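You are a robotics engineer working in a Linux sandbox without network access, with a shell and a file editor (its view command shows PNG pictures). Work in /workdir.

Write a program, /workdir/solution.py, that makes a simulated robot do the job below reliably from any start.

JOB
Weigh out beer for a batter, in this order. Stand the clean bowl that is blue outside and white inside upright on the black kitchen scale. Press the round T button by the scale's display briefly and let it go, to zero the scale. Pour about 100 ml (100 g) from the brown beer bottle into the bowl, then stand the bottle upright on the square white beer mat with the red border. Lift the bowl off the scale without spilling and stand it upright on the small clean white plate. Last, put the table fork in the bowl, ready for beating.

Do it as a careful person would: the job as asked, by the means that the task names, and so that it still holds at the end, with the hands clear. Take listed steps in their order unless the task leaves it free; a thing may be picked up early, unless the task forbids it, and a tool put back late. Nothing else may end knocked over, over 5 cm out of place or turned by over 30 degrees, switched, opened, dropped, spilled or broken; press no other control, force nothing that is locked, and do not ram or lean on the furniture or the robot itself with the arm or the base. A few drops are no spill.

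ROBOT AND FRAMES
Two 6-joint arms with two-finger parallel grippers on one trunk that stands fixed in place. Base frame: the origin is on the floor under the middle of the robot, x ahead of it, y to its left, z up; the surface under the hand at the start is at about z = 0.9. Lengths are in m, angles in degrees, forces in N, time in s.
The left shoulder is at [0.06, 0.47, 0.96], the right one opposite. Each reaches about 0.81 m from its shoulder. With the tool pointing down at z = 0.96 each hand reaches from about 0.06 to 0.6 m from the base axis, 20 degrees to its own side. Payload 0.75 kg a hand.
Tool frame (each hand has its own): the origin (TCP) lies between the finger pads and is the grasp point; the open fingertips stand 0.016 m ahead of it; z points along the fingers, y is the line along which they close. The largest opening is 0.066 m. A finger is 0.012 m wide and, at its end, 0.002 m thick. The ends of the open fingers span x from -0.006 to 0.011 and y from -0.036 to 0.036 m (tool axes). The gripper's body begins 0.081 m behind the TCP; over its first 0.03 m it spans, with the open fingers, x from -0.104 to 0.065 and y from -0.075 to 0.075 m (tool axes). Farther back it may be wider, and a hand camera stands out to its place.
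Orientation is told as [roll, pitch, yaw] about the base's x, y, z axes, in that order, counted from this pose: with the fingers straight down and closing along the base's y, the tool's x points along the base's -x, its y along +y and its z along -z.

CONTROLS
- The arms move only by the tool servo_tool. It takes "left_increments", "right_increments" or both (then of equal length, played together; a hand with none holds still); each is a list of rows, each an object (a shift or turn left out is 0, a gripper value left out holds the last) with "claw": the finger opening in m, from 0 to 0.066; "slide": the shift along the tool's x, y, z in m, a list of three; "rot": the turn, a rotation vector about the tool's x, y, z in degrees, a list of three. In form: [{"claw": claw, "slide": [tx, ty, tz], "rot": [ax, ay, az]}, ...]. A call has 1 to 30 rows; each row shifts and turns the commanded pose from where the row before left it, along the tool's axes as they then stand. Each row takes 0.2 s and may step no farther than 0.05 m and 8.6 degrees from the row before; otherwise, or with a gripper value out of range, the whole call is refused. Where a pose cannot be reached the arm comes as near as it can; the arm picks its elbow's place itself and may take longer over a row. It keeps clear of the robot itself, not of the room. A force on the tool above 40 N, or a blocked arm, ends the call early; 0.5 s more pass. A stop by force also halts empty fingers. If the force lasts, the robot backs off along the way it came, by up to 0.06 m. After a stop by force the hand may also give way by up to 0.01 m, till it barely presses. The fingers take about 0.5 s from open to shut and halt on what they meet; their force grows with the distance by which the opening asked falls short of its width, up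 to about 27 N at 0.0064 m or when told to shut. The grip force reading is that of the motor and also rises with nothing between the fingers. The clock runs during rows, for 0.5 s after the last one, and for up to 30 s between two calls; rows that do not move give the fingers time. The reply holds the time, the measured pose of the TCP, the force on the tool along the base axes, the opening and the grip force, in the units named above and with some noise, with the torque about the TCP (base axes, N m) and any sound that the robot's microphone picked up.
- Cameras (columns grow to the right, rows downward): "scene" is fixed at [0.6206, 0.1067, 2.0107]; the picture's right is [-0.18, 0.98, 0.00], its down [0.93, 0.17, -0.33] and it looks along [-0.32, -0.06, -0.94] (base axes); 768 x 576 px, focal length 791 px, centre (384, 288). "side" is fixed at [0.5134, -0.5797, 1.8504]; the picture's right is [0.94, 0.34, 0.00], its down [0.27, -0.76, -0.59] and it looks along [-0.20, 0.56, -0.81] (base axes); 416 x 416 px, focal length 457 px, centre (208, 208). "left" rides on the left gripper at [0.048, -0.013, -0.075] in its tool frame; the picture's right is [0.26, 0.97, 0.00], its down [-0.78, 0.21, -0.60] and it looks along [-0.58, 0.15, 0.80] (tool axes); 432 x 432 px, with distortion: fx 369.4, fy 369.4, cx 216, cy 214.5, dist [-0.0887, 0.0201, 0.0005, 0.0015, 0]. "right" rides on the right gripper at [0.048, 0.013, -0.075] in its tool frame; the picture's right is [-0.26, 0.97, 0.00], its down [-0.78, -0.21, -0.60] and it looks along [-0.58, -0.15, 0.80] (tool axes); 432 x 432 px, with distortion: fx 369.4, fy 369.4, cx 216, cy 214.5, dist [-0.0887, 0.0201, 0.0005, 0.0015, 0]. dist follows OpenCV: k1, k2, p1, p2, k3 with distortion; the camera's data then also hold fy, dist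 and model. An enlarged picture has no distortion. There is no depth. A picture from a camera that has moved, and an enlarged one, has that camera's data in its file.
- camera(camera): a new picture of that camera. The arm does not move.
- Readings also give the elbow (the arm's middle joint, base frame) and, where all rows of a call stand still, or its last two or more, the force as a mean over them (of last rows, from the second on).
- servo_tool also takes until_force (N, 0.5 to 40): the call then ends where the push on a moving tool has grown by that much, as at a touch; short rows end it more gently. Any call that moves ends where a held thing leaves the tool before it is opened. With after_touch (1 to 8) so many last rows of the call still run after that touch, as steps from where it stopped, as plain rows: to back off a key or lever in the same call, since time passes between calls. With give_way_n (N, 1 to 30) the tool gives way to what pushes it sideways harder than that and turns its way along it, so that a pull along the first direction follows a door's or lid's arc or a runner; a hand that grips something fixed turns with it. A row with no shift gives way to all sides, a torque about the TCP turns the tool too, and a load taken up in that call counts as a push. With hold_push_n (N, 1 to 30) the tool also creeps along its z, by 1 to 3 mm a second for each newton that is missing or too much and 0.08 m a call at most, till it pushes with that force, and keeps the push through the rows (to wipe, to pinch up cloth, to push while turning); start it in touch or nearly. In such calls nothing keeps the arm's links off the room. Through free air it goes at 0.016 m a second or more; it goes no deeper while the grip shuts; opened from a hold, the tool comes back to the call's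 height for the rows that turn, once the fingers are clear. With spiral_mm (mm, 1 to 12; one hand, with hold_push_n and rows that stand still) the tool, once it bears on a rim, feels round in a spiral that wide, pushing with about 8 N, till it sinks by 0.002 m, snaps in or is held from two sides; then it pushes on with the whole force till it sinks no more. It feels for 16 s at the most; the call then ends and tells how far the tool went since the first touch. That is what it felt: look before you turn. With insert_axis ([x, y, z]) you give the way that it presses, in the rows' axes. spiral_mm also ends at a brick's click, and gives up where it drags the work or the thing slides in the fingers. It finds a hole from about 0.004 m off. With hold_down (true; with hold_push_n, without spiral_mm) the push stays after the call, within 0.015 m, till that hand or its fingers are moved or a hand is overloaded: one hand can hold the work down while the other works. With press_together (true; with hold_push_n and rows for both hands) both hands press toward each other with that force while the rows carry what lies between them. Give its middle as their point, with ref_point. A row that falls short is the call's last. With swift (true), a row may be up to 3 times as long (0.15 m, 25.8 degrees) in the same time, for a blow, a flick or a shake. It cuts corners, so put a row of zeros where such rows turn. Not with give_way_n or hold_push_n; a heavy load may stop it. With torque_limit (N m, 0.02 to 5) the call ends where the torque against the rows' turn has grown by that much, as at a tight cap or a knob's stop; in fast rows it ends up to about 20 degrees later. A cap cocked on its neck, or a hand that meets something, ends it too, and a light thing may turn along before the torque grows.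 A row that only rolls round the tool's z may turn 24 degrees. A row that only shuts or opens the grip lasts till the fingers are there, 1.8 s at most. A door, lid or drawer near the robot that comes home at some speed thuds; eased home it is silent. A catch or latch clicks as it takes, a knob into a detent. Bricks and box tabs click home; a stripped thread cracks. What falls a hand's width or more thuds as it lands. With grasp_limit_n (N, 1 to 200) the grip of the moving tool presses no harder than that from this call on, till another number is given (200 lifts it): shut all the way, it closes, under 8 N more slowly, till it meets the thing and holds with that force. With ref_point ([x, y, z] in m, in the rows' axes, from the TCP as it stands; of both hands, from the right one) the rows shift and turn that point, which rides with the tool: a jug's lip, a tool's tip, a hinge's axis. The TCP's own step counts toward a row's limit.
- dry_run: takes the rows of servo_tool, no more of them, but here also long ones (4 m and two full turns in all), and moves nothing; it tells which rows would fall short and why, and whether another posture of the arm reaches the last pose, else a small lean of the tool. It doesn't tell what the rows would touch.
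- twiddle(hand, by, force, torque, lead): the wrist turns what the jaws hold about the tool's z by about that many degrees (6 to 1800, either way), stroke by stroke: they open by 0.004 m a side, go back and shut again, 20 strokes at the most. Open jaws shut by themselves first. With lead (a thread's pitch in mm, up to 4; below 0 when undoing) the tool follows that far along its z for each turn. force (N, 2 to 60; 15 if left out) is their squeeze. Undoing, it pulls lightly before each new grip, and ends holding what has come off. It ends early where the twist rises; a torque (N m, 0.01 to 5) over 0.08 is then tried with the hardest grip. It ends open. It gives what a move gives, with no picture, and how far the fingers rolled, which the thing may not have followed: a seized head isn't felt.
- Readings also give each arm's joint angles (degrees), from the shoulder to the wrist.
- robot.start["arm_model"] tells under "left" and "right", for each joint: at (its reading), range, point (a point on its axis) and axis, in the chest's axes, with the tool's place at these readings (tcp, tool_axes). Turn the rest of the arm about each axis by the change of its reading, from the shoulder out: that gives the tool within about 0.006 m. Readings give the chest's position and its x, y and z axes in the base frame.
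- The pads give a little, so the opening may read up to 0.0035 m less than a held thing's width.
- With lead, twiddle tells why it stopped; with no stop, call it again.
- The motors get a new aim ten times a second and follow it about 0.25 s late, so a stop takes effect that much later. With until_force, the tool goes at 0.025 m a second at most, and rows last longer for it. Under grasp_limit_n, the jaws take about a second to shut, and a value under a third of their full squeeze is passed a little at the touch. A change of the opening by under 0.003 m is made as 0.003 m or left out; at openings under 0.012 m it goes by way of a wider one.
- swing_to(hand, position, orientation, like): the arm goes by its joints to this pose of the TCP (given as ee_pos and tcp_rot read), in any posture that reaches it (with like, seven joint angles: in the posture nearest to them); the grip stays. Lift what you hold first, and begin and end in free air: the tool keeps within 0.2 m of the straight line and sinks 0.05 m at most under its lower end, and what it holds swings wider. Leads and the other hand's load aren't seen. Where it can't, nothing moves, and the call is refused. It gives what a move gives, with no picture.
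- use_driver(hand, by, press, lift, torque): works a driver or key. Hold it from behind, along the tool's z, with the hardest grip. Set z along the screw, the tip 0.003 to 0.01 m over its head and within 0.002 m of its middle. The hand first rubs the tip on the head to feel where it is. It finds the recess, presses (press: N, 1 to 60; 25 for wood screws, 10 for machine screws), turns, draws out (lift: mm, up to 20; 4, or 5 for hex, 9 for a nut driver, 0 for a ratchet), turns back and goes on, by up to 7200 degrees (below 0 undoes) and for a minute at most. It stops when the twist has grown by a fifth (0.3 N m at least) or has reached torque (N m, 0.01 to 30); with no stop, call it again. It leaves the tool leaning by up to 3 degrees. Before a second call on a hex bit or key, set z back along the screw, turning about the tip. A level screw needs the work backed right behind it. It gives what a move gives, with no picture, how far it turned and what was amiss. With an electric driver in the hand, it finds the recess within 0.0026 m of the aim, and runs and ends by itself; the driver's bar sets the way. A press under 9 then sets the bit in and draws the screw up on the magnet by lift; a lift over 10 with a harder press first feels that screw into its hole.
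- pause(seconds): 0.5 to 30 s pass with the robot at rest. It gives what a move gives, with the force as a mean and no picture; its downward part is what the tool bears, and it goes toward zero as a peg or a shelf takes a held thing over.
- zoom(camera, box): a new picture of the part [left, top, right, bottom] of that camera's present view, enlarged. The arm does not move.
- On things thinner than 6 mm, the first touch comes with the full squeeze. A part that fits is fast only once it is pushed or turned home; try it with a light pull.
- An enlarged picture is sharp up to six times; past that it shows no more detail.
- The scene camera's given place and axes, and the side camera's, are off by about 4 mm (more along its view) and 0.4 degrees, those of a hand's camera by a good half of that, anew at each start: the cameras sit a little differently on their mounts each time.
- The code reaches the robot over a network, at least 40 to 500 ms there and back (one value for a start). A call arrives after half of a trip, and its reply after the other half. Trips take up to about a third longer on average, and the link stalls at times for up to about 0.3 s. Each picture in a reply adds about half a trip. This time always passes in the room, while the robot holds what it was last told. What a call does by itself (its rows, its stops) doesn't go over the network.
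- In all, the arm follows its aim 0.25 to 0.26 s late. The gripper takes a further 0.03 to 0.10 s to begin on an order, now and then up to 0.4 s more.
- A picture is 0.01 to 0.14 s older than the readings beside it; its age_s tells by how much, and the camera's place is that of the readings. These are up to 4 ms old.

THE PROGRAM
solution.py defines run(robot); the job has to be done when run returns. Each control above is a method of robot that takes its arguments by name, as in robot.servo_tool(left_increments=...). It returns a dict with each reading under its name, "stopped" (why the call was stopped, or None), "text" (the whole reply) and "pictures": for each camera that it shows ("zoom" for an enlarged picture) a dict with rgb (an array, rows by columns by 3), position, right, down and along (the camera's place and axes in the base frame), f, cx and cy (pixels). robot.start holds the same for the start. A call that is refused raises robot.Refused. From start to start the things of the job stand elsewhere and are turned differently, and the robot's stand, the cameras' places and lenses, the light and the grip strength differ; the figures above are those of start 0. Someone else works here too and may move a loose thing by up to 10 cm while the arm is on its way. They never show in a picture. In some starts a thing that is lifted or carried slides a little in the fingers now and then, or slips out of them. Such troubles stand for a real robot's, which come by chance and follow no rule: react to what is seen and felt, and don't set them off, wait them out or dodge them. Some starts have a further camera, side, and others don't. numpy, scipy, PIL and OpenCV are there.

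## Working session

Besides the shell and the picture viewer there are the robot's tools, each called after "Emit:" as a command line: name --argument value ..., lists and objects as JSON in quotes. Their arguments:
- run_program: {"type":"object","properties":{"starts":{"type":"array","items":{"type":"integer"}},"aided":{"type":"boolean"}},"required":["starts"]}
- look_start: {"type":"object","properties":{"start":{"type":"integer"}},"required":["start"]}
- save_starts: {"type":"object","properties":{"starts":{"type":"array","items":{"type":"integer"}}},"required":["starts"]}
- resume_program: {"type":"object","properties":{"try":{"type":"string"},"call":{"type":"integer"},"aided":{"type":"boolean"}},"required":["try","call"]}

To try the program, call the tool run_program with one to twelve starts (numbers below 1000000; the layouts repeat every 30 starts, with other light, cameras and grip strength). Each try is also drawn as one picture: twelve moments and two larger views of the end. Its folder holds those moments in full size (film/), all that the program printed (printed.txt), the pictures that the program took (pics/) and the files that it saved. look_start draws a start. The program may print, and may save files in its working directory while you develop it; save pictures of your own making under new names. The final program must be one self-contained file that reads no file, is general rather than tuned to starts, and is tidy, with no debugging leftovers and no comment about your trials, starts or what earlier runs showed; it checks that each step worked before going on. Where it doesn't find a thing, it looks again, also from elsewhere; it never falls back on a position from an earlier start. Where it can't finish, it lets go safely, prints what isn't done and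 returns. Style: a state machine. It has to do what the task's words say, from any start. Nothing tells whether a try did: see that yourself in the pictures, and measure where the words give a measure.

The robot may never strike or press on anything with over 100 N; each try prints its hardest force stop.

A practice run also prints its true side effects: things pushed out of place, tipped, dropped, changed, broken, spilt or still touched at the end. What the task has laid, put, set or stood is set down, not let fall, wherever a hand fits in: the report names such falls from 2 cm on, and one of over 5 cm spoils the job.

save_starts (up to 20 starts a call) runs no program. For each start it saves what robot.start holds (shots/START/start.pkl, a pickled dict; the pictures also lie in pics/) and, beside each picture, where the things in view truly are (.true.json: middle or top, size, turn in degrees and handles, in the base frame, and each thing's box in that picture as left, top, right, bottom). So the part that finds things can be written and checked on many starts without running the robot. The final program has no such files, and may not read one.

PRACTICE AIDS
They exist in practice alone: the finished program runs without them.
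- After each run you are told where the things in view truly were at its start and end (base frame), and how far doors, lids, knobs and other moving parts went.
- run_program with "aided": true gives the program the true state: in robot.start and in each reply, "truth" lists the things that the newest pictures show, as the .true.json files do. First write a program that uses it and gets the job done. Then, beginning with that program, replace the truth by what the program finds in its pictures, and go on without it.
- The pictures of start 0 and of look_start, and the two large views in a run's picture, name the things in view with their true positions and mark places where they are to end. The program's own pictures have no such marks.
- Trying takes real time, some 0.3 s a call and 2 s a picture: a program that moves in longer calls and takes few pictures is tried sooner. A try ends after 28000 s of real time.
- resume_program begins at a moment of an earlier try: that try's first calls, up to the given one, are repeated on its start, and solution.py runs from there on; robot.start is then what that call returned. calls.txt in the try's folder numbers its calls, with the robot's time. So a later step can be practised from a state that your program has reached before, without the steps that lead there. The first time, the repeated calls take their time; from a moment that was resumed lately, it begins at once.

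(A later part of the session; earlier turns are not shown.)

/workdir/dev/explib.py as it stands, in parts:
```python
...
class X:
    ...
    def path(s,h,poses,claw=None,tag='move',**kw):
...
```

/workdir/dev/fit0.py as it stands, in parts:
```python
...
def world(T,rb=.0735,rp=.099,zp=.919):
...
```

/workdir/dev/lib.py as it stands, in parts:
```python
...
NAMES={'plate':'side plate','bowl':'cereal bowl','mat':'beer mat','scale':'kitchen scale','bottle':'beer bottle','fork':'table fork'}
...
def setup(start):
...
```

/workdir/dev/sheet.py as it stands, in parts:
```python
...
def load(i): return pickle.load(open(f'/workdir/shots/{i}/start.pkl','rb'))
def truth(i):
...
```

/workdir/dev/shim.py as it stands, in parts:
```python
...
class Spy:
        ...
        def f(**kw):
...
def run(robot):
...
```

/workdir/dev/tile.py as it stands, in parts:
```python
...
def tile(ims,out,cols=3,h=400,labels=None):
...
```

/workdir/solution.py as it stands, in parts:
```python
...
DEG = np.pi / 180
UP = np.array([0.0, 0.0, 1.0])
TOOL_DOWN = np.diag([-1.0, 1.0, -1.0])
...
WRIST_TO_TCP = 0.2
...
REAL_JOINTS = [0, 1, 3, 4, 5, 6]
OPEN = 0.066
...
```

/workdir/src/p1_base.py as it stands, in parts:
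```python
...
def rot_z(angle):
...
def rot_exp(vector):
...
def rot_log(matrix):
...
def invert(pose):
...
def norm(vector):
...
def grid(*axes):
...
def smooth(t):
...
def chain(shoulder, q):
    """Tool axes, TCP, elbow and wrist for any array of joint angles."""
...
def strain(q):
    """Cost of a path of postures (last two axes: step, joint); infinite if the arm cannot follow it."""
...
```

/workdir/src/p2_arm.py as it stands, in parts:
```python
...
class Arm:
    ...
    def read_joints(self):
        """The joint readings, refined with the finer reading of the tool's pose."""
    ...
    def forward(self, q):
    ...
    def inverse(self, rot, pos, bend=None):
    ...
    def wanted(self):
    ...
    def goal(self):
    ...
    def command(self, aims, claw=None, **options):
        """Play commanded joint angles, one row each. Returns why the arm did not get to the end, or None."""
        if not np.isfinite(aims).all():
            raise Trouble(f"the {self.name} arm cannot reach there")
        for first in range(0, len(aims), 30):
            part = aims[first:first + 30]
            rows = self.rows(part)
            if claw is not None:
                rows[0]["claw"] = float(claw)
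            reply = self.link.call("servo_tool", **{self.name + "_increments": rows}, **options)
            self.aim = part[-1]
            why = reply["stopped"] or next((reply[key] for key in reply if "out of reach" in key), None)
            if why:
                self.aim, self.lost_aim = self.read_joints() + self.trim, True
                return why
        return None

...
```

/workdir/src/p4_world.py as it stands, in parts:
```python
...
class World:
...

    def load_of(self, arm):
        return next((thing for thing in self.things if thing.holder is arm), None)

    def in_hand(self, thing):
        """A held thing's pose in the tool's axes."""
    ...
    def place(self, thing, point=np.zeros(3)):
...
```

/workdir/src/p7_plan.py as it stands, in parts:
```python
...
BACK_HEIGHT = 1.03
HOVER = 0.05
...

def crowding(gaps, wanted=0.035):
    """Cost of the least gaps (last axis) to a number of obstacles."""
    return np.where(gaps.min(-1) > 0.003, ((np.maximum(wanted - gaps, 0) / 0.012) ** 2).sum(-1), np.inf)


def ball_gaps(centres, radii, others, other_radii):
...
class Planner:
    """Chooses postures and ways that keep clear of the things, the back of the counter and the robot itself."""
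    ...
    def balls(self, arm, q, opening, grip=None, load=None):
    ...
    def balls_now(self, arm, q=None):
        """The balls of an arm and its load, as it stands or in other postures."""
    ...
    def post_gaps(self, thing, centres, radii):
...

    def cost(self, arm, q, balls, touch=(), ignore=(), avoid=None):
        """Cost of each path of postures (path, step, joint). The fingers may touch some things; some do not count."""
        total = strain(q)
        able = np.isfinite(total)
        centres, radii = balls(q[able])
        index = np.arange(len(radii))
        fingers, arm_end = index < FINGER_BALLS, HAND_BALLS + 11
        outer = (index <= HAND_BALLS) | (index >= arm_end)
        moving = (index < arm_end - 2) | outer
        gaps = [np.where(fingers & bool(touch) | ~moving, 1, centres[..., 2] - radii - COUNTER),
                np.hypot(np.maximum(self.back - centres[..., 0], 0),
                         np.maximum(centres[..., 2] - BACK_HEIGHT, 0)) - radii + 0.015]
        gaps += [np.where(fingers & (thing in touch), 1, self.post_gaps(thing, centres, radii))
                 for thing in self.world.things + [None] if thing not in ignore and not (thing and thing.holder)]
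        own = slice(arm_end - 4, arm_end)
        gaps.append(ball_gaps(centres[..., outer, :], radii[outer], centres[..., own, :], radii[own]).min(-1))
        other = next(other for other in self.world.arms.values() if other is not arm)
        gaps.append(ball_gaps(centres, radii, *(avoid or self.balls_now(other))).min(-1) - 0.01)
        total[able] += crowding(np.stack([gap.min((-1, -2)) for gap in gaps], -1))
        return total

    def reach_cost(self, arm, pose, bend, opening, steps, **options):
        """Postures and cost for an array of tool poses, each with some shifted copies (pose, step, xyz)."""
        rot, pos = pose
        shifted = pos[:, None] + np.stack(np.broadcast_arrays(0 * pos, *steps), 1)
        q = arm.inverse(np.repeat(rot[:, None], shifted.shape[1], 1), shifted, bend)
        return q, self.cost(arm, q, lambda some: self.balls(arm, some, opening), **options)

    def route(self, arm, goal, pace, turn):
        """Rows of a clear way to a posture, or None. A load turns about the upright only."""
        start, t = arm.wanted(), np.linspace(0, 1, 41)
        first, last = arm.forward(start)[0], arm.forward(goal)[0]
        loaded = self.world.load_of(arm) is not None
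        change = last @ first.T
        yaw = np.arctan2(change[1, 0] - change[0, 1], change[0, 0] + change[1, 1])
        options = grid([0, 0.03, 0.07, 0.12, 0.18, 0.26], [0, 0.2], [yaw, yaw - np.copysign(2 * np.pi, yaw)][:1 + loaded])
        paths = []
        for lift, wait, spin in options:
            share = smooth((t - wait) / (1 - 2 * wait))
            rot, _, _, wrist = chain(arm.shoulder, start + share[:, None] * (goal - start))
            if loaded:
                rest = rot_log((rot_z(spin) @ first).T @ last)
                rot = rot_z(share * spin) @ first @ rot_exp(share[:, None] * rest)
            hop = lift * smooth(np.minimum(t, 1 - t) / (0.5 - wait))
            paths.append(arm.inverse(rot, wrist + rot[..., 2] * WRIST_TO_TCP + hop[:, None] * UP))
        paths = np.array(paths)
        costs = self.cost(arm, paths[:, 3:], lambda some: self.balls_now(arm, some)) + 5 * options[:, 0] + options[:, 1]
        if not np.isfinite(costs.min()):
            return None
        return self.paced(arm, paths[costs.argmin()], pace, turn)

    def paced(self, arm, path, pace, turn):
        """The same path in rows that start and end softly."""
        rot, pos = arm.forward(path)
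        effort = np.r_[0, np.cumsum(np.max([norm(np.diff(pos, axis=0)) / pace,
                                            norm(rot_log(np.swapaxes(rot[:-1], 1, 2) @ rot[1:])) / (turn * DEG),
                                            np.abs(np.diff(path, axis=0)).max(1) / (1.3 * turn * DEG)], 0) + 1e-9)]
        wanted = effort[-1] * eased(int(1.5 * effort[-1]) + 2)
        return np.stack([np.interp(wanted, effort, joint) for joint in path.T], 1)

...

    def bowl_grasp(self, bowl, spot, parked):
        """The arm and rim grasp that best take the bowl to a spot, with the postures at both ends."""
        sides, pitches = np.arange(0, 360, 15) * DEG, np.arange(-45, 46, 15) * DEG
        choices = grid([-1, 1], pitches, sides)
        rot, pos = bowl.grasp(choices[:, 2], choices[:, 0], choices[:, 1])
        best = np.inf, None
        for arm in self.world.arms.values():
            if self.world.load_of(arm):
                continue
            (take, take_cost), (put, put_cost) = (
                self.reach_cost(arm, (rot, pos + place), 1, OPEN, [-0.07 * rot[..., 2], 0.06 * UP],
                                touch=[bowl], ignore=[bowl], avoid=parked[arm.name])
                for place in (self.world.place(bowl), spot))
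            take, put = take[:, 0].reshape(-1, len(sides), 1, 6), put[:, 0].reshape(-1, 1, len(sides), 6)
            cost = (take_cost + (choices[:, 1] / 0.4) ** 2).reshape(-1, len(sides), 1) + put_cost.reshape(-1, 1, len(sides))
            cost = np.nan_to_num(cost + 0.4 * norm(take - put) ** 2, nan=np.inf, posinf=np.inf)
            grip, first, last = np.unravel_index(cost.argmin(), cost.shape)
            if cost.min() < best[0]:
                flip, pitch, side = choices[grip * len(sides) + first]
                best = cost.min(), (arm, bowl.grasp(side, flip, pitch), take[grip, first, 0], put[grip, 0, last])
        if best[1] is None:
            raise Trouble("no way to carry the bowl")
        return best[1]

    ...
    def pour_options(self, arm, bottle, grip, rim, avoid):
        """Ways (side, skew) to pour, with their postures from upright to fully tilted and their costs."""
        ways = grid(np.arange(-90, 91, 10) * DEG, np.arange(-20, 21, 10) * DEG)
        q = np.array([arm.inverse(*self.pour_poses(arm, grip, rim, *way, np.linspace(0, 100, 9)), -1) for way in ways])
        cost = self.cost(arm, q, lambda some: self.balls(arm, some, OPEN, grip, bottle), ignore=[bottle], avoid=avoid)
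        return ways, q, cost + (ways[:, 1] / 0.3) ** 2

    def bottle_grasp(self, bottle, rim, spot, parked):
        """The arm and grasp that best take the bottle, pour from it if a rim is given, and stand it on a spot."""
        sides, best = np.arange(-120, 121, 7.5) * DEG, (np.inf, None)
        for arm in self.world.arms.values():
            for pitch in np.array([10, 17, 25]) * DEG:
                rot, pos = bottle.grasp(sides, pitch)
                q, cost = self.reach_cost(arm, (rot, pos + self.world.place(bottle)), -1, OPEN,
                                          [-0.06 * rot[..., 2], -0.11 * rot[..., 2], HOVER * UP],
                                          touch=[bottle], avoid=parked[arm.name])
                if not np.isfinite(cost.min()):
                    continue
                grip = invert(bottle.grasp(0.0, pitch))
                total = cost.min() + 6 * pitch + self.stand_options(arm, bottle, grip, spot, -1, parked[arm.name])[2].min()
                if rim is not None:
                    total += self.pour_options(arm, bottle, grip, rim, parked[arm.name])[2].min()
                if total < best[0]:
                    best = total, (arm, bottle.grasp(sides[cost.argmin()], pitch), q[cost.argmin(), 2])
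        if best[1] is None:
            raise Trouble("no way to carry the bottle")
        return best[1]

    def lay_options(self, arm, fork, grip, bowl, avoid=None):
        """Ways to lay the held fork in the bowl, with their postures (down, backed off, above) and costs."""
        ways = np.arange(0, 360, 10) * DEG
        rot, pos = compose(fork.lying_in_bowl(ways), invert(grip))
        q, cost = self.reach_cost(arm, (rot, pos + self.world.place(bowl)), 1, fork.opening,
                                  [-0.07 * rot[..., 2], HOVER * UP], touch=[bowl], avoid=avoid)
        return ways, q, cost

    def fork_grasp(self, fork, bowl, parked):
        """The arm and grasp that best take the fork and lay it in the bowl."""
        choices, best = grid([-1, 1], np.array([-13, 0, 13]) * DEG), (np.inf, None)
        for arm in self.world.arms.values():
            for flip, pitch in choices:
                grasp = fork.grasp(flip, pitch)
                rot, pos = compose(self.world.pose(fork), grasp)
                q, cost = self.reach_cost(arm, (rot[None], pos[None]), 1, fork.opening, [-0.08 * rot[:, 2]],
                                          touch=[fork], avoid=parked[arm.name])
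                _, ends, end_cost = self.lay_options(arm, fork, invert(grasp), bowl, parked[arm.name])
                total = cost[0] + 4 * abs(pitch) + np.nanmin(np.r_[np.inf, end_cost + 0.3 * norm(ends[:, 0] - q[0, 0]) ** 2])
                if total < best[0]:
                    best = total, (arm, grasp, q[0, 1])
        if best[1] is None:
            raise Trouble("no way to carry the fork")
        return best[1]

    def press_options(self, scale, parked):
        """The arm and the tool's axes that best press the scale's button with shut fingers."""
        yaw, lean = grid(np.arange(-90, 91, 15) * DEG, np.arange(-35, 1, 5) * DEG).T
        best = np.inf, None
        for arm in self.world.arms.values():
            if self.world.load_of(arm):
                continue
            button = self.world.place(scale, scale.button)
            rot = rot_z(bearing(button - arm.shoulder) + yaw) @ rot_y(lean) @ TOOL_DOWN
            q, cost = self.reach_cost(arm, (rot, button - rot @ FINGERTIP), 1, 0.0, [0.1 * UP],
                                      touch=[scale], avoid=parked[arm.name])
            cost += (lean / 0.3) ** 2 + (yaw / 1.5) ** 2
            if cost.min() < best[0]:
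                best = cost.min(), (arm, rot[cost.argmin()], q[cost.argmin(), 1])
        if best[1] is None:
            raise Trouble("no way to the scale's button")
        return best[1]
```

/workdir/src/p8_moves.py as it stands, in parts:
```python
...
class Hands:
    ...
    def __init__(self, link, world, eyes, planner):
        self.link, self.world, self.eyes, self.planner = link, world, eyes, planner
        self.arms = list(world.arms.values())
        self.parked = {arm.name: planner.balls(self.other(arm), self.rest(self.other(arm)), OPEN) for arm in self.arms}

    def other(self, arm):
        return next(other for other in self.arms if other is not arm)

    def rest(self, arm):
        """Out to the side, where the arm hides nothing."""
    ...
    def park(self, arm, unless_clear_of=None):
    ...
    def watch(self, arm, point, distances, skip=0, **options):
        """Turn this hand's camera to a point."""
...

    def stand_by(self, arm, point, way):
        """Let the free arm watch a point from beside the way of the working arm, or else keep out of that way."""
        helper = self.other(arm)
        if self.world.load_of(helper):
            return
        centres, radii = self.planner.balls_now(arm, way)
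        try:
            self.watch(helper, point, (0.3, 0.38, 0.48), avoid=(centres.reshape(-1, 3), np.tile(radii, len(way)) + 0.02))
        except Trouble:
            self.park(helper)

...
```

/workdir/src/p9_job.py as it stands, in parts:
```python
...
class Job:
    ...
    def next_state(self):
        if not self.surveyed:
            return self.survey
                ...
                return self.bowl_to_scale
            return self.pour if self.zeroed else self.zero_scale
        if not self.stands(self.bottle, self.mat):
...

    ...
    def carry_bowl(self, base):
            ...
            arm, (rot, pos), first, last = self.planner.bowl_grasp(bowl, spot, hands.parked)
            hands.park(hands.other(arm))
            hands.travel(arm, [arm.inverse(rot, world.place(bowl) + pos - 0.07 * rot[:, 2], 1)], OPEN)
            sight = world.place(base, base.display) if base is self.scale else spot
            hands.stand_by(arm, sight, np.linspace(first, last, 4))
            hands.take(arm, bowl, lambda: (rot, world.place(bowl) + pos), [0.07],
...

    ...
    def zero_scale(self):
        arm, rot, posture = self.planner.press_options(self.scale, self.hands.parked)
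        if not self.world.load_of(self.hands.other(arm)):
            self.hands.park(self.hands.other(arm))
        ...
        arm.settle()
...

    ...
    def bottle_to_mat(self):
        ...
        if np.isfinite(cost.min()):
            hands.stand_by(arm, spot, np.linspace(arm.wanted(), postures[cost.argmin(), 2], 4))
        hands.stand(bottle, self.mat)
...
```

```bash
cd /workdir && cat dev/sheet.py dev/logs.py dev/pics.py dev/tile.py; ls shots/0 shots/0/pics; python3 - <<'E'
import sys; sys.path.insert(0,'dev')
from sheet import *
t=truth(0)
for k,v in t.items(): print(k,v)
s=load(0); print({k:(v if k not in('pictures','text','arm_model') else '...') for k,v in s.items()})
E
ls runs runs/007_start0; tail -20 runs/007_start0/calls.txt | cut -c1-200
```

```text
import pickle,sys,numpy as np,cv2,json,glob
def load(i): return pickle.load(open(f'/workdir/shots/{i}/start.pkl','rb'))
def truth(i):
    d={}
    for f in sorted(glob.glob(f'/workdir/shots/{i}/pics/*.true.json')):
        for t in json.load(open(f))['things']:
            k=t['name']+('_top' if 'top' in t else '')
            d.setdefault(k,t)
    return d
if __name__=='__main__':
    for g in range(5):
        ims=[]
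        for i in range(g*6,g*6+6):
            im=load(i)['pictures']['scene']['rgb'][:,:,::-1].copy()
            cv2.putText(im,str(i),(10,40),0,1.3,(0,255,255),3)
            ims.append(cv2.resize(im,(768,576)))
        cv2.imwrite(f'view/scene{g}.jpg',np.vstack([np.hstack(ims[:2]),np.hstack(ims[2:4]),np.hstack(ims[4:])]))
    for i in range(40):
        t=truth(i); s=load(i)
        def f(k):
            if k not in t: return 'NONE'
            c=t[k].get('centre',t[k].get('top'))
            return '%.3f,%6.3f,%.3f %4d'%(*c,t[k].get('yaw',0))
        print(i,'|'.join(f(k) for k in ['cereal bowl','beer bottle','beer mat','kitchen scale','side plate','table fork']), list(s['pictures'])[-1])
import pickle,numpy as np,glob
def loadlog(d): return pickle.load(open(f'/workdir/runs/{d}/log.pkl','rb'))
def pic(e): return list(e['r']['pictures'].values())[0]
def find(L,tag): return [e for e in L if e['tag'].strip()==tag]
def truths(r):
    t=r.get('truth',[]); t=t['things'] if isinstance(t,dict) else t
    return {a['name']+('_top' if 'top' in a else ''):a for a in t}
import sys
from logs import *
from tile import tile
L=loadlog(sys.argv[1]); pat=sys.argv[2].split('|'); 
E=[e for e in L[1:] if e['r'].get('pictures') and any(p in e['tag'] for p in pat)]
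if len(sys.argv)>5: E=eval('E['+sys.argv[5]+']')
tile([pic(e)['rgb'][:,:,::-1].copy() for e in E],'view/a.jpg',int(sys.argv[3]),int(sys.argv[4]),[e['tag'] for e in E])
import sys,cv2,numpy as np
def tile(ims,out,cols=3,h=400,labels=None):
    r=[]
    for k,im in enumerate(ims):
        if isinstance(im,str): im=cv2.imread(im)
        if im.ndim==2: im=cv2.cvtColor(im,cv2.COLOR_GRAY2BGR)
        im=cv2.resize(im,(int(im.shape[1]*h/im.shape[0]),h),interpolation=cv2.INTER_AREA if im.shape[0]>h else cv2.INTER_CUBIC)
        if labels: cv2.putText(im,str(labels[k]),(4,16),0,0.5,(0,255,255),1)
        r.append(im)
    rows=[np.hstack(r[i:i+cols]) for i in range(0,len(r),cols)]
    W=max(x.shape[1] for x in rows)
    cv2.imwrite(out,np.vstack([np.pad(x,((0,0),(0,W-x.shape[1]),(0,0))) for x in rows]),[cv2.IMWRITE_JPEG_QUALITY,92])
if __name__=='__main__':
    tile(sys.argv[4:],sys.argv[1],int(sys.argv[2]),int(sys.argv[3]),[s.split('/')[-1][:-4] for s in sys.argv[4:]])
shots/0:
pics
start.pkl

shots/0/pics:
000_left.json
000_left.png
000_left.true.json
000_right.json
000_right.png
000_right.true.json
000_scene.json
000_scene.png
000_scene.true.json
000_side.json
000_side.png
000_side.true.json
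cereal bowl {'name': 'cereal bowl', 'centre': [0.336, 0.206, 0.934], 'size': [0.15, 0.148, 0.068], 'yaw': -51.0, 'tilt': 0, 'foot_top_z': [0.9, 0.968], 'box': [105, 2, 298, 187]}
kitchen scale pan_top {'name': 'kitchen scale pan', 'top': [0.428, -0.04, 0.918], 'size': [0.146, 0.14], 'yaw': -90.0}
kitchen scale tare button {'name': 'kitchen scale tare button', 'centre': [0.324, -0.095, 0.919], 'handles': [[0.324, -0.095, 0.921]], 'moves': 'slides', 'axis': [0.0, 0.0, -1.0], 'now': -0.0, 'shut_open': [0.0, 0.002]}
beer bottle {'name': 'beer bottle', 'centre': [0.522, 0.165, 1.004], 'size': [0.059, 0.059, 0.207], 'yaw': -103.0, 'tilt': 0, 'foot_top_z': [0.9, 1.107], 'box': [66, 204, 160, 393]}
beer mat {'name': 'beer mat', 'centre': [0.339, 0.39, 0.901], 'size': [0.094, 0.094, 0.002], 'yaw': 51.0, 'tilt': 0, 'foot_top_z': [0.9, 0.902], 'box': [318, 67, 439, 179]}
side plate_top {'name': 'side plate', 'top': [0.42, -0.24, 0.906], 'size': [0.117, 0.117], 'yaw': -90.0}
table fork {'name': 'table fork', 'centre': [0.261, -0.242, 0.907], 'size': [0.203, 0.027, 0.014], 'yaw': -93.0, 'tilt': 0, 'foot_top_z': [0.9, 0.914]}
dish brush {'name': 'dish brush', 'centre': [0.371, -0.705, 0.916], 'size': [0.277, 0.079, 0.056], 'yaw': 0.0, 'tilt': 12, 'foot_top_z': [0.864, 0.969]}
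side plate {'name': 'side plate', 'centre': [0.42, -0.24, 0.91], 'size': [0.2, 0.197, 0.02], 'yaw': -90.0, 'tilt': 0, 'foot_top_z': [0.9, 0.92]}
kitchen scale {'name': 'kitchen scale', 'centre': [0.41, -0.04, 0.909], 'size': [0.17, 0.22, 0.018], 'yaw': -90.0, 'tilt': 0, 'foot_top_z': [0.9, 0.918], 'box': [-6, -5, 33, 107]}
relief valve {'name': 'relief valve', 'centre': [0.628, -0.513, 0.96], 'handles': [[0.628, -0.513, 0.961]], 'moves': 'slides', 'axis': [0.32, -0.21, 0.92], 'now': -0.0, 'shut_open': [0.0, 0.008]}
sprayer plunger {'name': 'sprayer plunger', 'centre': [0.615, -0.529, 0.928], 'handles': [[0.612, -0.552, 0.924]], 'moves': 'slides', 'axis': [-0.15, -0.97, -0.18], 'now': 0.0, 'shut_open': [0.0, 0.085]}
sprayer pump head {'name': 'sprayer pump head', 'centre': [0.639, -0.422, 0.945], 'size': [0.181, 0.07, 0.216], 'yaw': -5.0, 'tilt': 100, 'foot_top_z': [0.862, 1.027]}
funnel {'name': 'funnel', 'centre': [0.605, -0.665, 0.962], 'size': [0.135, 0.115, 0.125], 'yaw': -90.0, 'tilt': 0, 'foot_top_z': [0.9, 1.025]}
thumb lever {'name': 'thumb lever', 'centre': [0.661, -0.53, 0.912], 'handles': [[0.673, -0.539, 0.906]], 'moves': 'turns', 'axis': [0.32, -0.21, 0.92], 'pivot': [0.641, -0.521, 0.921], 'now': -0.0, 'shut_open': [0.0, 14.0]}
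{'stopped': None, 'text': '...', 'time_s': 0.0, 'left_ee_pos': [0.2821, 0.2141, 1.1749], 'left_tcp_rot': [0.5, 0.4, -0.1], 'left_contact_force': [0.1, 0.3, -0.4], 'left_torque': [-0.01, -0.03, 0.0], 'left_width': 0.066, 'left_gripper_force': 0.1, 'left_joint angles': [49.0, 0.9, 0.0, 66.4, 0.0, 113.3, 48.9], 'left_elbow': [0.1019, 0.4212, 1.259], 'right_ee_pos': [0.3005, -0.4702, 1.1585], 'right_tcp_rot': [-0.1, 0.3, 0.2], 'right_contact_force': [-0.2, 1.1, 0.0], 'right_torque': [-0.01, 0.02, -0.02], 'right_width': 0.066, 'right_gripper_force': 0.1, 'right_joint angles': [0.0, -19.2, 0.0, 90.7, -0.1, 108.9, -0.2], 'right_elbow': [0.017, -0.4699, 1.263], 'chest position': [0.0001, 0.0, 0.9599], 'chest axes': [[1.0, 0.0, 0.0], [0.0, 1.0, 0.0], [0.0, 0.0, 1.0]], 'pictures': '...', 'arm_model': '...'}
runs:
003_start0
004_start0
004_start1
004_start4
005_start0
006_start0
007_start0

runs/007_start0:
calls.txt
film
film.png
log.pkl
out.txt
pics
printed.txt
solution.py
117 89.6 s camera
118 89.7 s zoom
119 89.8 s zoom
120 89.9 s camera
121 94.6 s servo_tool
122 95.8 s servo_tool
123 95.8 s camera
124 101.0 s servo_tool
125 102.0 s servo_tool
126 103.0 s servo_tool
127 103.9 s servo_tool
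128 104.0 s camera
129 105.6 s servo_tool
130 106.6 s servo_tool
131 106.6 s camera
132 108.4 s servo_tool
133 108.5 s camera
134 109.3 s servo_tool
135 111.0 s servo_tool
136 111.1 s camera
```

```bash
cd /workdir && cat > dev/fake.py <<'E'
"""Kinematic stand-in for the robot: tests flow and planning on the saved layouts."""
from lib import *
import traceback
class Refused(Exception): pass
class Kin:
    Refused=Refused
    def __init__(s,i):
        s.start=load(i); s.r={k:v for k,v in s.start.items() if k not in('pictures','arm_model','text')}
        link,w=setup(s.start); s.arms=w.arms; s.q={h:a.read_joints() for h,a in w.arms.items()}; s.t=0; s.calls=0; s.job=None; s.trace=[]; s.level=0; s.out=0; s.tared=False
    def reply(s):
        s.calls+=1; r=dict(s.r); r['time_s']=s.t; r['stopped']=None
        for h,a in s.arms.items():
            R,p=a.forward(s.q[h]); r[h+'_ee_pos']=p.tolist(); r[h+'_tcp_rot']=Rotation.from_matrix(R@TOOL_DOWN).as_euler('xyz',degrees=True).tolist()
            r[h+'_joint angles']=np.insert(s.q[h]*a.signs/DEG,2,0).tolist()
        s.r=r; return r
    def servo_tool(s,**kw):
        for h,a in s.arms.items():
            rows=kw.get(h+'_increments')
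            if not rows: continue
            assert len(rows)<=30
            R,p=a.forward(s.q[h])
            for row in rows:
                if norm(np.array(row['slide']))>.05 or norm(np.array(row['rot']))>8.6: raise Refused(f"row too long {norm(np.array(row['slide'])):.3f} {norm(np.array(row['rot'])):.1f}")
                p=p+R@row['slide']; R=R@rot_exp(np.array(row['rot'])*DEG); q=a.inverse(R,p,np.sign(s.q[h][4]))
                assert np.isfinite(q).all() and np.abs(q-s.q[h]).max()<30*DEG,(q/DEG,s.q[h]/DEG)
                s.q[h]=q; s.t+=.2; s.trace.append((s.state,h,dict(s.q)))
                if 'claw' in row:
                    w=row['claw']
                    if w==0:
                        for t,ww in((s.job.bowl,.0105),(s.job.bottle,.058),(s.job.fork,.006)):
                            if t in s.job.world.things and norm(s.job.world.place(t)[:2]-p[:2])<(.085 if t is s.job.bowl else .02) and p[2]<1.0 and s.state!='zero_scale': w=ww
                        if s.state=='zero_scale': s.tared=True
                    s.r[h+'_width']=w
                s.flow(.2)
            s.t+=.7; s.flow(.7)
        return s.reply()
    def flow(s,dt):
        b=s.job.bottle
        if b.holder:
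            tilt=np.arccos(np.clip((b.holder.forward(s.q[b.holder.name])[0]@b.grip_pose[0].T)[2,2],-1,1))/DEG
            s.out+=max(20*(tilt-85)-s.out,0)*(1-np.exp(-dt/1.7))
    def swing_to(s,hand,position,orientation,like):
        s.q[hand]=np.array(like)[REAL_JOINTS]*s.arms[hand].signs*DEG; s.t+=3; return s.reply()
    def pause(s,seconds): s.t+=seconds; s.flow(seconds); return s.reply()
def true_put(w,t,T):
    a=T.get(NAMES[t.name]) or dict(centre=np.array(T['side plate']['centre'])+(-.01,.2,0),yaw=-90)
    yaw=a['yaw']+(90 if t.name=='scale' else 0)
    w.put(t,[*a['centre'][:2],.9],yaw*DEG if len(t.yaws)>1 else 0,.001)
def play(i,verbose=False):
    k=Kin(i); T=truth(i); job=Job(k); k.job=job; e=job.eyes; w=job.world; k.pics=0
    def take(*a,**kw): k.pics+=1; k.t+=.2; return 1
    e.take=take; e.confirm=lambda t: take() and True; e.spots=lambda c,t: take() and True; e.spots_fork=e.spots
    e.scan=lambda c,t,v: true_put(w,t,T) or True
    w.update=lambda v,things=None: things or w.things
    e.grams=lambda c,sc,refit=True: take() and (int(k.out) if k.tared else 333)
    job.find_fork=lambda: true_put(w,job.fork,T)
    job.fork_lies_in_bowl=lambda *a: True
    ns=job.next_state
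    def nxt():
        s=ns(); k.state=s.__name__ if s else ''; return s
    job.next_state=nxt
    k.notes=[]
    for name in('bowl_grasp','press_options','bottle_grasp','fork_grasp'):
        def wrapf(f,name=name):
            def g(*a,**kw):
                t0=time.process_time(); r=f(*a,**kw); k.notes.append(f"{name[:6]}:{r[0].name[0]} {np.round(r[2]/DEG).astype(int)} {time.process_time()-t0:.1f}s"); return r
            return g
        setattr(job.planner,name,wrapf(getattr(job.planner,name)))
    import io,contextlib; buf=io.StringIO(); t0=time.time()
    try:
        with contextlib.redirect_stdout(buf): job.run()
    except Exception: buf.write(traceback.format_exc())
    out=buf.getvalue().strip().split('\n')
    print(i,f'{k.t:.0f}s calls {k.calls} pics {k.pics} cpu {time.time()-t0:.0f}',out[-1][:40],[o[10:] for o in out if 'trouble' in o][:3])
    if verbose or 'Traceback' in buf.getvalue(): print(buf.getvalue())
    if verbose: print('\n'.join(k.notes))
    return k
if __name__=='__main__':
    for i in eval(sys.argv[1]): play(i,len(sys.argv)>2)
E
export OMP_NUM_THREADS=1 OPENBLAS_NUM_THREADS=1; python3 dev/fake.py '[0]' v
```

```text
0 359s calls 131 pics 152 cpu 5 Not done: fork in the bowl; last look. ['trouble: no clear way for the left arm', 'trouble: no clear way for the right arm', 'trouble: no clear way for the right arm']
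   0.0 s  survey
   6.0 s  calibrate
  46.4 s  bowl to scale
  80.9 s  trouble: no clear way for the left arm
  98.6 s  zero scale
 123.6 s  pour
 202.8 s  bottle to mat
 244.9 s  bowl to plate
 269.3 s  trouble: no clear way for the right arm
 281.9 s  bowl to plate
 300.4 s  fork to bowl
 316.9 s  trouble: no clear way for the right arm
 318.2 s  fork to bowl
 318.2 s  trouble: no clear way for the right arm
 321.5 s  fork to bowl
 321.5 s  trouble: no clear way for the right arm
 324.8 s  fork to bowl
 324.8 s  trouble: no clear way for the right arm
 328.1 s  fork to bowl
 328.1 s  trouble: no clear way for the right arm
 331.4 s  fork to bowl
 331.4 s  trouble: no clear way for the right arm
Not done: fork in the bowl; last look.

bowl_g:l [ -46  -15  129   -7   46 -115] 0.1s
press_:r [57 14 77 -5 81 33] 0.0s
bottle:l [-65  17 111 -87 -70  53] 0.1s
bowl_g:r [ 58  23  75 -11  71 -45] 0.1s
fork_g:r [ 49  -9 112   0  77 -38] 0.0s
fork_g:r [ 49  -9 112   0  77 -38] 0.0s
```

```bash
cd /workdir && cat > dev/t20.py <<'E'
from fake import *
import lib
old=Planner.route
def route(self,arm,goal,pace,turn):
    r=old(self,arm,goal,pace,turn)
    if r is None:
        oc=lib.crowding
        def cr(g,wanted=.035):
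            if len(g): print('   gaps',[t.name for t in self.world.things],len(g),g[g.min(1).argmax()])
            else: print('   none able')
            return oc(g)
        lib.crowding=cr; old(self,arm,goal,pace,turn); lib.crowding=oc
        print('   from',np.round(arm.wanted()/DEG),arm.goal()[1],'to',np.round(goal/DEG),arm.forward(goal)[1])
    return r
Planner.route=route
play(int(sys.argv[1]),True)
E
export OMP_NUM_THREADS=1 OPENBLAS_NUM_THREADS=1; python3 dev/t20.py 0 | cut -c1-220 | head -70
```

```text
0 359s calls 131 pics 152 cpu 8 Not done: fork in the bowl; last look. ['trouble: no clear way for the left arm', 'trouble: no clear way for the right arm', 'trouble: no clear way for the right arm']
   0.0 s  survey
   6.0 s  calibrate
  46.4 s  bowl to scale
   gaps ['plate', 'scale', 'mat', 'bowl', 'bottle'] 4 [0.1156 0.1182 0.1897 0.1028 0.1623 0.0521 0.0007 0.3656 0.1984 0.1023]
   from [ -53.   24.   64.   -8.   73. -110.] [0.3618 0.0191 1.0372] to [ 61.  -8.  71.   0. 117.   1.] [0.2001 0.72   1.2   ]
  80.9 s  trouble: no clear way for the left arm
  98.6 s  zero scale
 123.6 s  pour
 202.8 s  bottle to mat
 244.9 s  bowl to plate
   gaps ['plate', 'scale', 'mat', 'bowl', 'bottle'] 8 [ 0.046   0.083   0.0257  0.0588  0.3231  0.3301  0.3413  0.226  -0.0166]
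   from [ 58.  23.  66. -10.  80. -46.] [ 0.361  -0.058   1.0249] to [ 47.   0. 100. -14.  73. -25.] [ 0.353  -0.222   1.0129]
   gaps ['plate', 'scale', 'mat', 'bowl', 'bottle'] 8 [ 0.046   0.083   0.0257  0.0588  0.3231  0.3301  0.3412  0.2246 -0.0166]
   from [ 58.  23.  66. -10.  80. -46.] [ 0.361  -0.058   1.0249] to [ 48.   3.  97. -15.  76. -16.] [ 0.3559 -0.2134  1.0129]
   gaps ['plate', 'scale', 'mat', 'bowl', 'bottle'] 8 [ 0.046   0.083   0.0257  0.0588  0.3231  0.3301  0.3415  0.2185 -0.0166]
   from [ 58.  23.  66. -10.  80. -46.] [ 0.361  -0.058   1.0249] to [ 46.  -2. 103. -13.  71. -33.] [ 0.3512 -0.2309  1.0129]
   gaps ['plate', 'scale', 'mat', 'bowl', 'bottle'] 8 [ 0.046   0.083   0.0257  0.0588  0.3231  0.3301  0.3411  0.2244 -0.0166]
   from [ 58.  23.  66. -10.  80. -46.] [ 0.361  -0.058   1.0249] to [ 49.   6.  93. -15.  79.  -9.] [ 0.3599 -0.2053  1.0129]
   gaps ['plate', 'scale', 'mat', 'bowl', 'bottle'] 8 [ 0.046   0.083   0.0257  0.0588  0.3231  0.3301  0.3416  0.212  -0.0166]
   from [ 58.  23.  66. -10.  80. -46.] [ 0.361  -0.058   1.0249] to [ 44.  -4. 105. -11.  68. -43.] [ 0.3506 -0.24    1.0129]
   gaps ['plate', 'scale', 'mat', 'bowl', 'bottle'] 7 [ 0.046   0.0665  0.0257  0.0366  0.3198  0.3302  0.3477  0.2257 -0.0179]
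   from [ 58.  23.  66. -10.  80. -46.] [ 0.361  -0.058   1.0249] to [ 49.   9.  89. -15.  81.  -1.] [ 0.3649 -0.1978  1.0129]
   gaps ['plate', 'scale', 'mat', 'bowl', 'bottle'] 8 [ 0.046   0.083   0.0257  0.0588  0.3231  0.3301  0.3418  0.2071 -0.0166]
   from [ 58.  23.  66. -10.  80. -46.] [ 0.361  -0.058   1.0249] to [ 42.  -6. 107.  -9.  67. -53.] [ 0.3512 -0.2491  1.0129]
   gaps ['plate', 'scale', 'mat', 'bowl', 'bottle'] 7 [ 0.046   0.0639  0.0257  0.0359  0.3199  0.33    0.3477  0.2278 -0.018 ]
   from [ 58.  23.  66. -10.  80. -46.] [ 0.361  -0.058   1.0249] to [ 49.  12.  85. -15.  85.   6.] [ 0.3709 -0.1909  1.0129]
   gaps ['plate', 'scale', 'mat', 'bowl', 'bottle'] 9 [ 0.046   0.083   0.0257  0.0588  0.3231  0.3301  0.342   0.2026 -0.0166]
   from [ 58.  23.  66. -10.  80. -46.] [ 0.361  -0.058   1.0249] to [ 39.  -8. 109.  -7.  65. -64.] [ 0.353  -0.258   1.0129]
   gaps ['plate', 'scale', 'mat', 'bowl', 'bottle'] 9 [ 0.046   0.083   0.0257  0.0588  0.3231  0.3301  0.342   0.2    -0.0166]
   from [ 58.  23.  66. -10.  80. -46.] [ 0.361  -0.058   1.0249] to [ 37.  -9. 110.  -4.  64. -75.] [ 0.3559 -0.2666  1.0129]
   gaps ['plate', 'scale', 'mat', 'bowl', 'bottle'] 7 [ 0.046   0.0612  0.0257  0.0354  0.3199  0.3298  0.3477  0.2308 -0.018 ]
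   from [ 58.  23.  66. -10.  80. -46.] [ 0.361  -0.058   1.0249] to [ 49.  15.  80. -15.  88.  12.] [ 0.3778 -0.1849  1.0129]
   gaps ['plate', 'scale', 'mat', 'bowl', 'bottle'] 9 [ 0.046   0.083   0.0257  0.0588  0.3231  0.3301  0.3421  0.2007 -0.0166]
   from [ 58.  23.  66. -10.  80. -46.] [ 0.361  -0.058   1.0249] to [ 34.  -9. 110.  -1.  64. -86.] [ 0.3599 -0.2747  1.0129]
 269.3 s  trouble: no clear way for the right arm
 281.9 s  bowl to plate
 300.4 s  fork to bowl
   gaps ['plate', 'scale', 'mat', 'bowl', 'bottle', 'fork'] 10 [ 0.0469  0.091   0.0422  0.0521  0.4539 -0.012   0.4654  0.3541  0.1523  0.5523]
   from [ 49.  -8. 116.  -0.  71. -38.] [ 0.261  -0.2425  0.9685] to [ 30.   7.  92.  15.  59. -35.] [ 0.4428 -0.2004  1.0254]
   gaps ['plate', 'scale', 'mat', 'bowl', 'bottle', 'fork'] 10 [ 0.0469  0.073   0.0422  0.0518  0.4555 -0.012   0.4689  0.354   0.152   0.5529]
   from [ 49.  -8. 116.  -0.  71. -38.] [ 0.261  -0.2425  0.9685] to [ 31.   6.  93.  10.  57. -23.] [ 0.4494 -0.205   1.0254]
   gaps ['plate', 'scale', 'mat', 'bowl', 'bottle', 'fork'] 10 [ 0.0469  0.1114  0.0422  0.0522  0.4519 -0.012   0.4614  0.3542  0.1526  0.5514]
   from [ 49.  -8. 116.  -0.  71. -38.] [ 0.261  -0.2425  0.9685] to [ 29.   7.  91.  19.  63. -47.] [ 0.4356 -0.1971  1.0254]
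   gaps ['plate', 'scale', 'mat', 'bowl', 'bottle', 'fork'] 10 [ 0.0469  0.058   0.0422  0.0516  0.4568 -0.012   0.4718  0.3539  0.1518  0.5532]
   from [ 49.  -8. 116.  -0.  71. -38.] [ 0.261  -0.2425  0.9685] to [ 32.   6.  93.   4.  55. -10.] [ 0.455  -0.2106  1.0254]
   gaps ['plate', 'scale', 'mat', 'bowl', 'bottle', 'fork'] 10 [ 0.0469  0.1156  0.0422  0.0524  0.4497 -0.012   0.4574  0.3543  0.1529  0.5502]
   from [ 49.  -8. 116.  -0.  71. -38.] [ 0.261  -0.2425  0.9685] to [ 28.   8.  90.  22.  67. -58.] [ 0.4279 -0.195   1.0254]
   gaps ['plate', 'scale', 'mat', 'bowl', 'bottle', 'fork'] 10 [ 0.0469  0.0467  0.0422  0.0513  0.4577 -0.012   0.4741  0.3537  0.1516  0.5535]
   from [ 49.  -8. 116.  -0.  71. -38.] [ 0.261  -0.2425  0.9685] to [33.  6. 93. -2. 55.  3.] [ 0.4596 -0.2172  1.0254]
   gaps ['plate', 'scale', 'mat', 'bowl', 'bottle', 'fork'] 10 [ 0.0469  0.1131  0.0422  0.0525  0.4477 -0.012   0.4544  0.3544  0.1532  0.5484]
   from [ 49.  -8. 116.  -0.  71. -38.] [ 0.261  -0.2425  0.9685] to [ 28.  10.  88.  24.  71. -68.] [ 0.42   -0.1943  1.0254]
   gaps ['plate', 'scale', 'mat', 'bowl', 'bottle', 'fork'] 10 [ 0.047   0.112   0.0422  0.0526  0.4468 -0.012   0.4532  0.3545  0.1536  0.5461]
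   from [ 49.  -8. 116.  -0.  71. -38.] [ 0.261  -0.2425  0.9685] to [ 27.  11.  86.  26.  76. -78.] [ 0.4121 -0.195   1.0254]
   gaps ['plate', 'scale', 'mat', 'bowl', 'bottle', 'fork'] 10 [ 0.0469  0.0393  0.0422  0.0509  0.4583 -0.012   0.4759  0.3536  0.1514  0.5536]
   from [ 49.  -8. 116.  -0.  71. -38.] [ 0.261  -0.2425  0.9685] to [34.  6. 93. -7. 56. 17.] [ 0.4629 -0.2244  1.0254]
   gaps ['plate', 'scale', 'mat', 'bowl', 'bottle', 'fork'] 10 [ 0.047   0.1124  0.0422  0.0526  0.4469 -0.012   0.4539  0.3546  0.1539  0.5433]
   from [ 49.  -8. 116.  -0.  71. -38.] [ 0.261  -0.2425  0.9685] to [ 27.  12.  85.  26.  81. -87.] [ 0.4044 -0.1971  1.0254]
   gaps ['plate', 'scale', 'mat', 'bowl', 'bottle', 'fork'] 10 [ 0.0469  0.0354  0.0422  0.0505  0.4587 -0.012   0.4773  0.3535  0.1512  0.5537]
   from [ 49.  -8. 116.  -0.  71. -38.] [ 0.261  -0.2425  0.9685] to [ 35.   6.  93. -13.  58.  29.] [ 0.465  -0.2321  1.0254]
   gaps ['plate', 'scale', 'mat', 'bowl', 'bottle', 'fork'] 9 [ 0.047   0.1141  0.0422  0.0527  0.4475 -0.012   0.4558  0.3546  0.1542  0.5404]
   from [ 49.  -8. 116.  -0.  71. -38.] [ 0.261  -0.2425  0.9685] to [ 27.  14.  83.  26.  86. -95.] [ 0.3972 -0.2004  1.0254]
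 316.9 s  trouble: no clear way for the right arm
 318.2 s  fork to bowl
   gaps ['plate', 'scale', 'mat', 'bowl', 'bottle', 'fork'] 10 [ 0.0469  0.091   0.0422  0.0521  0.4539 -0.012   0.4654  0.3541  0.1523  0.5523]
   from [ 49.  -8. 116.  -0.  71. -38.] [ 0.261  -0.2425  0.9685] to [ 30.   7.  92.  15.  59. -35.] [ 0.4428 -0.2004  1.0254]
   gaps ['plate', 'scale', 'mat', 'bowl', 'bottle', 'fork'] 10 [ 0.0469  0.073   0.0422  0.0518  0.4555 -0.012   0.4689  0.354   0.152   0.5529]
   from [ 49.  -8. 116.  -0.  71. -38.] [ 0.261  -0.2425  0.9685] to [ 31.   6.  93.  10.  57. -23.] [ 0.4494 -0.205   1.0254]
   gaps ['plate', 'scale', 'mat', 'bowl', 'bottle', 'fork'] 10 [ 0.0469  0.1114  0.0422  0.0522  0.4519 -0.012   0.4614  0.3542  0.1526  0.5514]
   from [ 49.  -8. 116.  -0.  71. -38.] [ 0.261  -0.2425  0.9685] to [ 29.   7.  91.  19.  63. -47.] [ 0.4356 -0.1971  1.0254]
```

```bash
cd /workdir && python3 - <<'E'
import re
s=open('src/p7_plan.py').read()
s=s.replace('''def crowding(gaps, wanted=0.035):
    """Cost of the least gaps (last axis) to a number of obstacles."""
    return np.where(gaps.min(-1) > 0.003, ((np.maximum(wanted - gaps, 0) / 0.012) ** 2).sum(-1), np.inf)
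''','''def crowding(gaps, wanted=0.035):
    """Cost of the gaps (last axis) to a number of obstacles."""
    return np.where(gaps.min(-1) > 0.003, ((np.maximum(wanted - gaps, 0) / 0.012) ** 2).sum(-1), np.inf)
''')
a=s.index('    def cost(self, arm'); b=s.index('    def reach_cost')
s=s[:a]+'''    def gaps(self, arm, centres, radii, touch=(), ignore=(), avoid=None):
        """The least gap of an arm's balls to each obstacle. The fingers may touch some things; some do not count."""
        index = np.arange(len(radii))
        fingers, arm_end = index < FINGER_BALLS, HAND_BALLS + 11
        outer = (index <= HAND_BALLS) | (index >= arm_end)
        moving = (index < arm_end - 2) | outer
        gaps = [np.where(fingers & bool(touch) | ~moving, 1, centres[..., 2] - radii - COUNTER),
                np.hypot(np.maximum(self.back - centres[..., 0], 0),
                         np.maximum(centres[..., 2] - BACK_HEIGHT, 0)) - radii + 0.015]
        gaps += [np.where(fingers & (thing in touch), 1, self.post_gaps(thing, centres, radii))
                 for thing in self.world.things + [None] if thing not in ignore and not (thing and thing.holder)]
        own = slice(arm_end - 4, arm_end)
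        gaps.append(ball_gaps(centres[..., outer, :], radii[outer], centres[..., own, :], radii[own]).min(-1))
        gaps.append(ball_gaps(centres, radii, *(avoid or self.balls_now(self.world.other(arm)))).min(-1) - 0.01)
        return np.stack([gap.min(-1) for gap in gaps], -1)

    def cost(self, arm, q, opening, grip=None, load=None, **options):
        """Cost of each set of postures (set, posture, joint)."""
        total = strain(q)
        able = np.isfinite(total)
        total[able] += crowding(self.gaps(arm, *self.balls(arm, q[able], opening, grip, load), **options).min(1))
        return total

'''+s[b:]
s=s.replace("self.cost(arm, q, lambda some: self.balls(arm, some, opening), **options)","self.cost(arm, q, opening, **options)")
s=s.replace("self.cost(arm, q, lambda some: self.balls(arm, some, OPEN, grip, bottle), ignore=[bottle], avoid=avoid)","self.cost(arm, q, OPEN, grip, bottle, ignore=[bottle], avoid=avoid)")
s=s.replace('''        other = next(other for other in self.world.arms.values() if other is not arm)
        gaps = [ball_gaps(ray, width, *(avoid or self.balls_now(other))).min((1, 2))]''','''        gaps = [ball_gaps(ray, width, *(avoid or self.balls_now(self.world.other(arm)))).min((1, 2))]''')
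a=s.index('    def route(self'); b=s.index('    def paced')
s=s[:a]+'''    def route(self, arm, goal, pace, turn):
        """Rows of a clear way to a posture, or None. A load turns about the upright only."""
        start, t = arm.wanted(), np.linspace(0, 1, 41)
        first, last = arm.forward(start), arm.forward(goal)
        loaded = self.world.load_of(arm) is not None
        change = last[0] @ first[0].T
        yaw = np.arctan2(change[1, 0] - change[0, 1], change[0, 0] + change[1, 1])
        paths, costs = [], []
        for height, wait, variant in grid([0, 0.12, 0.16, 0.2, 0.24, 0.29, 0.35], [0, 0.2], [0, 1]):
            share = smooth((t - wait) / (1 - 2 * wait))
            plain = start + share[:, None] * (goal - start)
            rot, pos, _, wrist = chain(arm.shoulder, plain)
            if loaded:
                spin = yaw - variant * np.copysign(2 * np.pi, yaw)
                rot = rot_z(share * spin) @ first[0] @ rot_exp(share[:, None] * rot_log((rot_z(spin) @ first[0]).T @ last[0]))
            hop = np.maximum(COUNTER + height - pos[:, 2], 0) * smooth(np.minimum(t, 1 - t) / (0.4 - wait))
            path = arm.inverse(rot, wrist + rot[..., 2] * WRIST_TO_TCP + hop[:, None] * UP)
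            if variant and not loaded:
                path[:, 3:] = plain[:, 3:]
            paths.append(path)
            costs.append(6 * hop.max() + wait)
        paths = np.array(paths)
        costs = costs + strain(paths[:, 3:])
        able = np.isfinite(costs)
        gaps = self.gaps(arm, *self.balls_now(arm, paths[able]))
        gaps += np.maximum(0.008 - gaps[:, :1], 0)
        far = np.minimum(*(norm(arm.forward(paths[able])[1] - end[1]) for end in (first, last)))
        costs[able] += crowding(gaps, np.minimum(0.025 + 0.4 * far, 0.06)[..., None]).sum(1) / 12
        return self.paced(arm, paths[costs.argmin()], pace, turn) if np.isfinite(costs.min()) else None

'''+s[b:]
s=s.replace('''[-0.07 * rot[..., 2], HOVER * UP], touch=[bowl], avoid=avoid)
        return ways, q, cost''','''[-0.07 * rot[..., 2], 0.085 * UP], touch=[bowl], avoid=avoid)
        return ways, q, cost''')
open('src/p7_plan.py','w').write(s)
s=open('src/p4_world.py').read()
s=s.replace('''    def load_of(self, arm):''','''    def other(self, arm):
        return next(other for other in self.arms.values() if other is not arm)

    def load_of(self, arm):''')
open('src/p4_world.py','w').write(s)
s=open('src/p8_moves.py').read()
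s=s.replace('''    def other(self, arm):
        return next(other for other in self.arms if other is not arm)

''','').replace('self.other(','self.world.other(').replace("self.parked = {arm.name: planner.balls(self.world.other(arm), self.rest(self.world.other(arm)), OPEN) for arm in self.arms}","self.parked = {world.other(arm).name: planner.balls(arm, self.rest(arm), OPEN) for arm in self.arms}")
a=s.index('    def stand_by'); b=s.index('    def take')
s=s[:a]+'''    def stand_by(self, arm, point, way, grip, load):
        """Let the free arm watch a point from beside the way of the working arm, or else keep out of that way."""
        helper = self.world.other(arm)
        if self.world.load_of(helper):
            return
        centres, radii = self.planner.balls(arm, way, OPEN, grip, load)
        centres = np.vstack([centres, centres + (HOVER + 0.02) * UP])
        try:
            self.watch(helper, point, (0.3, 0.38, 0.48), avoid=(centres.reshape(-1, 3), np.tile(radii, len(centres)) + 0.015))
        except Trouble:
            self.park(helper)

'''+s[b:]
open('src/p8_moves.py','w').write(s)
s=open('src/p9_job.py').read()
s=s.replace('self.hands.other(','self.world.other(').replace('hands.other(','self.world.other(')
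s=s.replace("np.linspace(first, last, 4))","np.linspace(first, last, 4), invert((rot, pos)), bowl)")
s=s.replace("np.linspace(arm.wanted(), postures[cost.argmin(), 2], 4))","np.linspace(arm.wanted(), postures[cost.argmin(), 0], 4),\n                           self.world.in_hand(bottle), bottle)")
open('src/p9_job.py','w').write(s)
E
export OMP_NUM_THREADS=1 OPENBLAS_NUM_THREADS=1; (python3 dev/fake.py 'range(0,15)' > /tmp/a.txt & python3 dev/fake.py 'range(15,30)' > /tmp/b.txt; wait); cat /tmp/a.txt /tmp/b.txt | cut -c1-220
```

```text
0 312s calls 116 pics 76 cpu 5 Done: 100 g of beer, bottle on the mat,  []
1 298s calls 114 pics 76 cpu 4 Done: 100 g of beer, bottle on the mat,  []
2 320s calls 119 pics 76 cpu 4 Done: 100 g of beer, bottle on the mat,  []
3 317s calls 119 pics 76 cpu 4 Done: 100 g of beer, bottle on the mat,  []
4 316s calls 119 pics 76 cpu 5 Done: 100 g of beer, bottle on the mat,  []
5 299s calls 115 pics 76 cpu 4 Done: 100 g of beer, bottle on the mat,  []
6 334s calls 122 pics 76 cpu 4 Done: 100 g of beer, bottle on the mat,  []
7 307s calls 118 pics 76 cpu 4 Done: 100 g of beer, bottle on the mat,  []
8 319s calls 120 pics 76 cpu 4 Done: 100 g of beer, bottle on the mat,  []
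9 310s calls 118 pics 76 cpu 4 Done: 100 g of beer, bottle on the mat,  []
10 136s calls 43 pics 88 cpu 3 Not done: beer poured; bottle on the mat ['trouble: no way to carry the bottle', 'trouble: no way to carry the bottle', 'trouble: no way to carry the bottle']
11 330s calls 122 pics 84 cpu 5 Done: 100 g of beer, bottle on the mat,  ['trouble: no clear way for the left arm']
12 344s calls 126 pics 76 cpu 5 Done: 100 g of beer, bottle on the mat,  []
13 304s calls 117 pics 76 cpu 5 Done: 100 g of beer, bottle on the mat,  []
14 304s calls 117 pics 76 cpu 5 Done: 100 g of beer, bottle on the mat,  []
15 290s calls 113 pics 76 cpu 5 Done: 100 g of beer, bottle on the mat,  []
16 315s calls 120 pics 76 cpu 4 Done: 100 g of beer, bottle on the mat,  []
17 325s calls 121 pics 76 cpu 4 Done: 100 g of beer, bottle on the mat,  []
18 295s calls 114 pics 76 cpu 4 Done: 100 g of beer, bottle on the mat,  []
19 311s calls 117 pics 76 cpu 5 Done: 100 g of beer, bottle on the mat,  []
20 312s calls 119 pics 76 cpu 4 Done: 100 g of beer, bottle on the mat,  []
21 298s calls 116 pics 76 cpu 4 Done: 100 g of beer, bottle on the mat,  []
22 312s calls 116 pics 76 cpu 5 Done: 100 g of beer, bottle on the mat,  []
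23 320s calls 120 pics 76 cpu 5 Done: 100 g of beer, bottle on the mat,  []
24 331s calls 123 pics 84 cpu 4 Done: 100 g of beer, bottle on the mat,  ['trouble: no clear way for the left arm']
25 291s calls 111 pics 76 cpu 4 Done: 100 g of beer, bottle on the mat,  []
26 314s calls 119 pics 76 cpu 5 Done: 100 g of beer, bottle on the mat,  []
27 309s calls 116 pics 76 cpu 4 Done: 100 g of beer, bottle on the mat,  []
28 315s calls 118 pics 76 cpu 4 Done: 100 g of beer, bottle on the mat,  []
29 317s calls 120 pics 76 cpu 5 Done: 100 g of beer, bottle on the mat,  []
```

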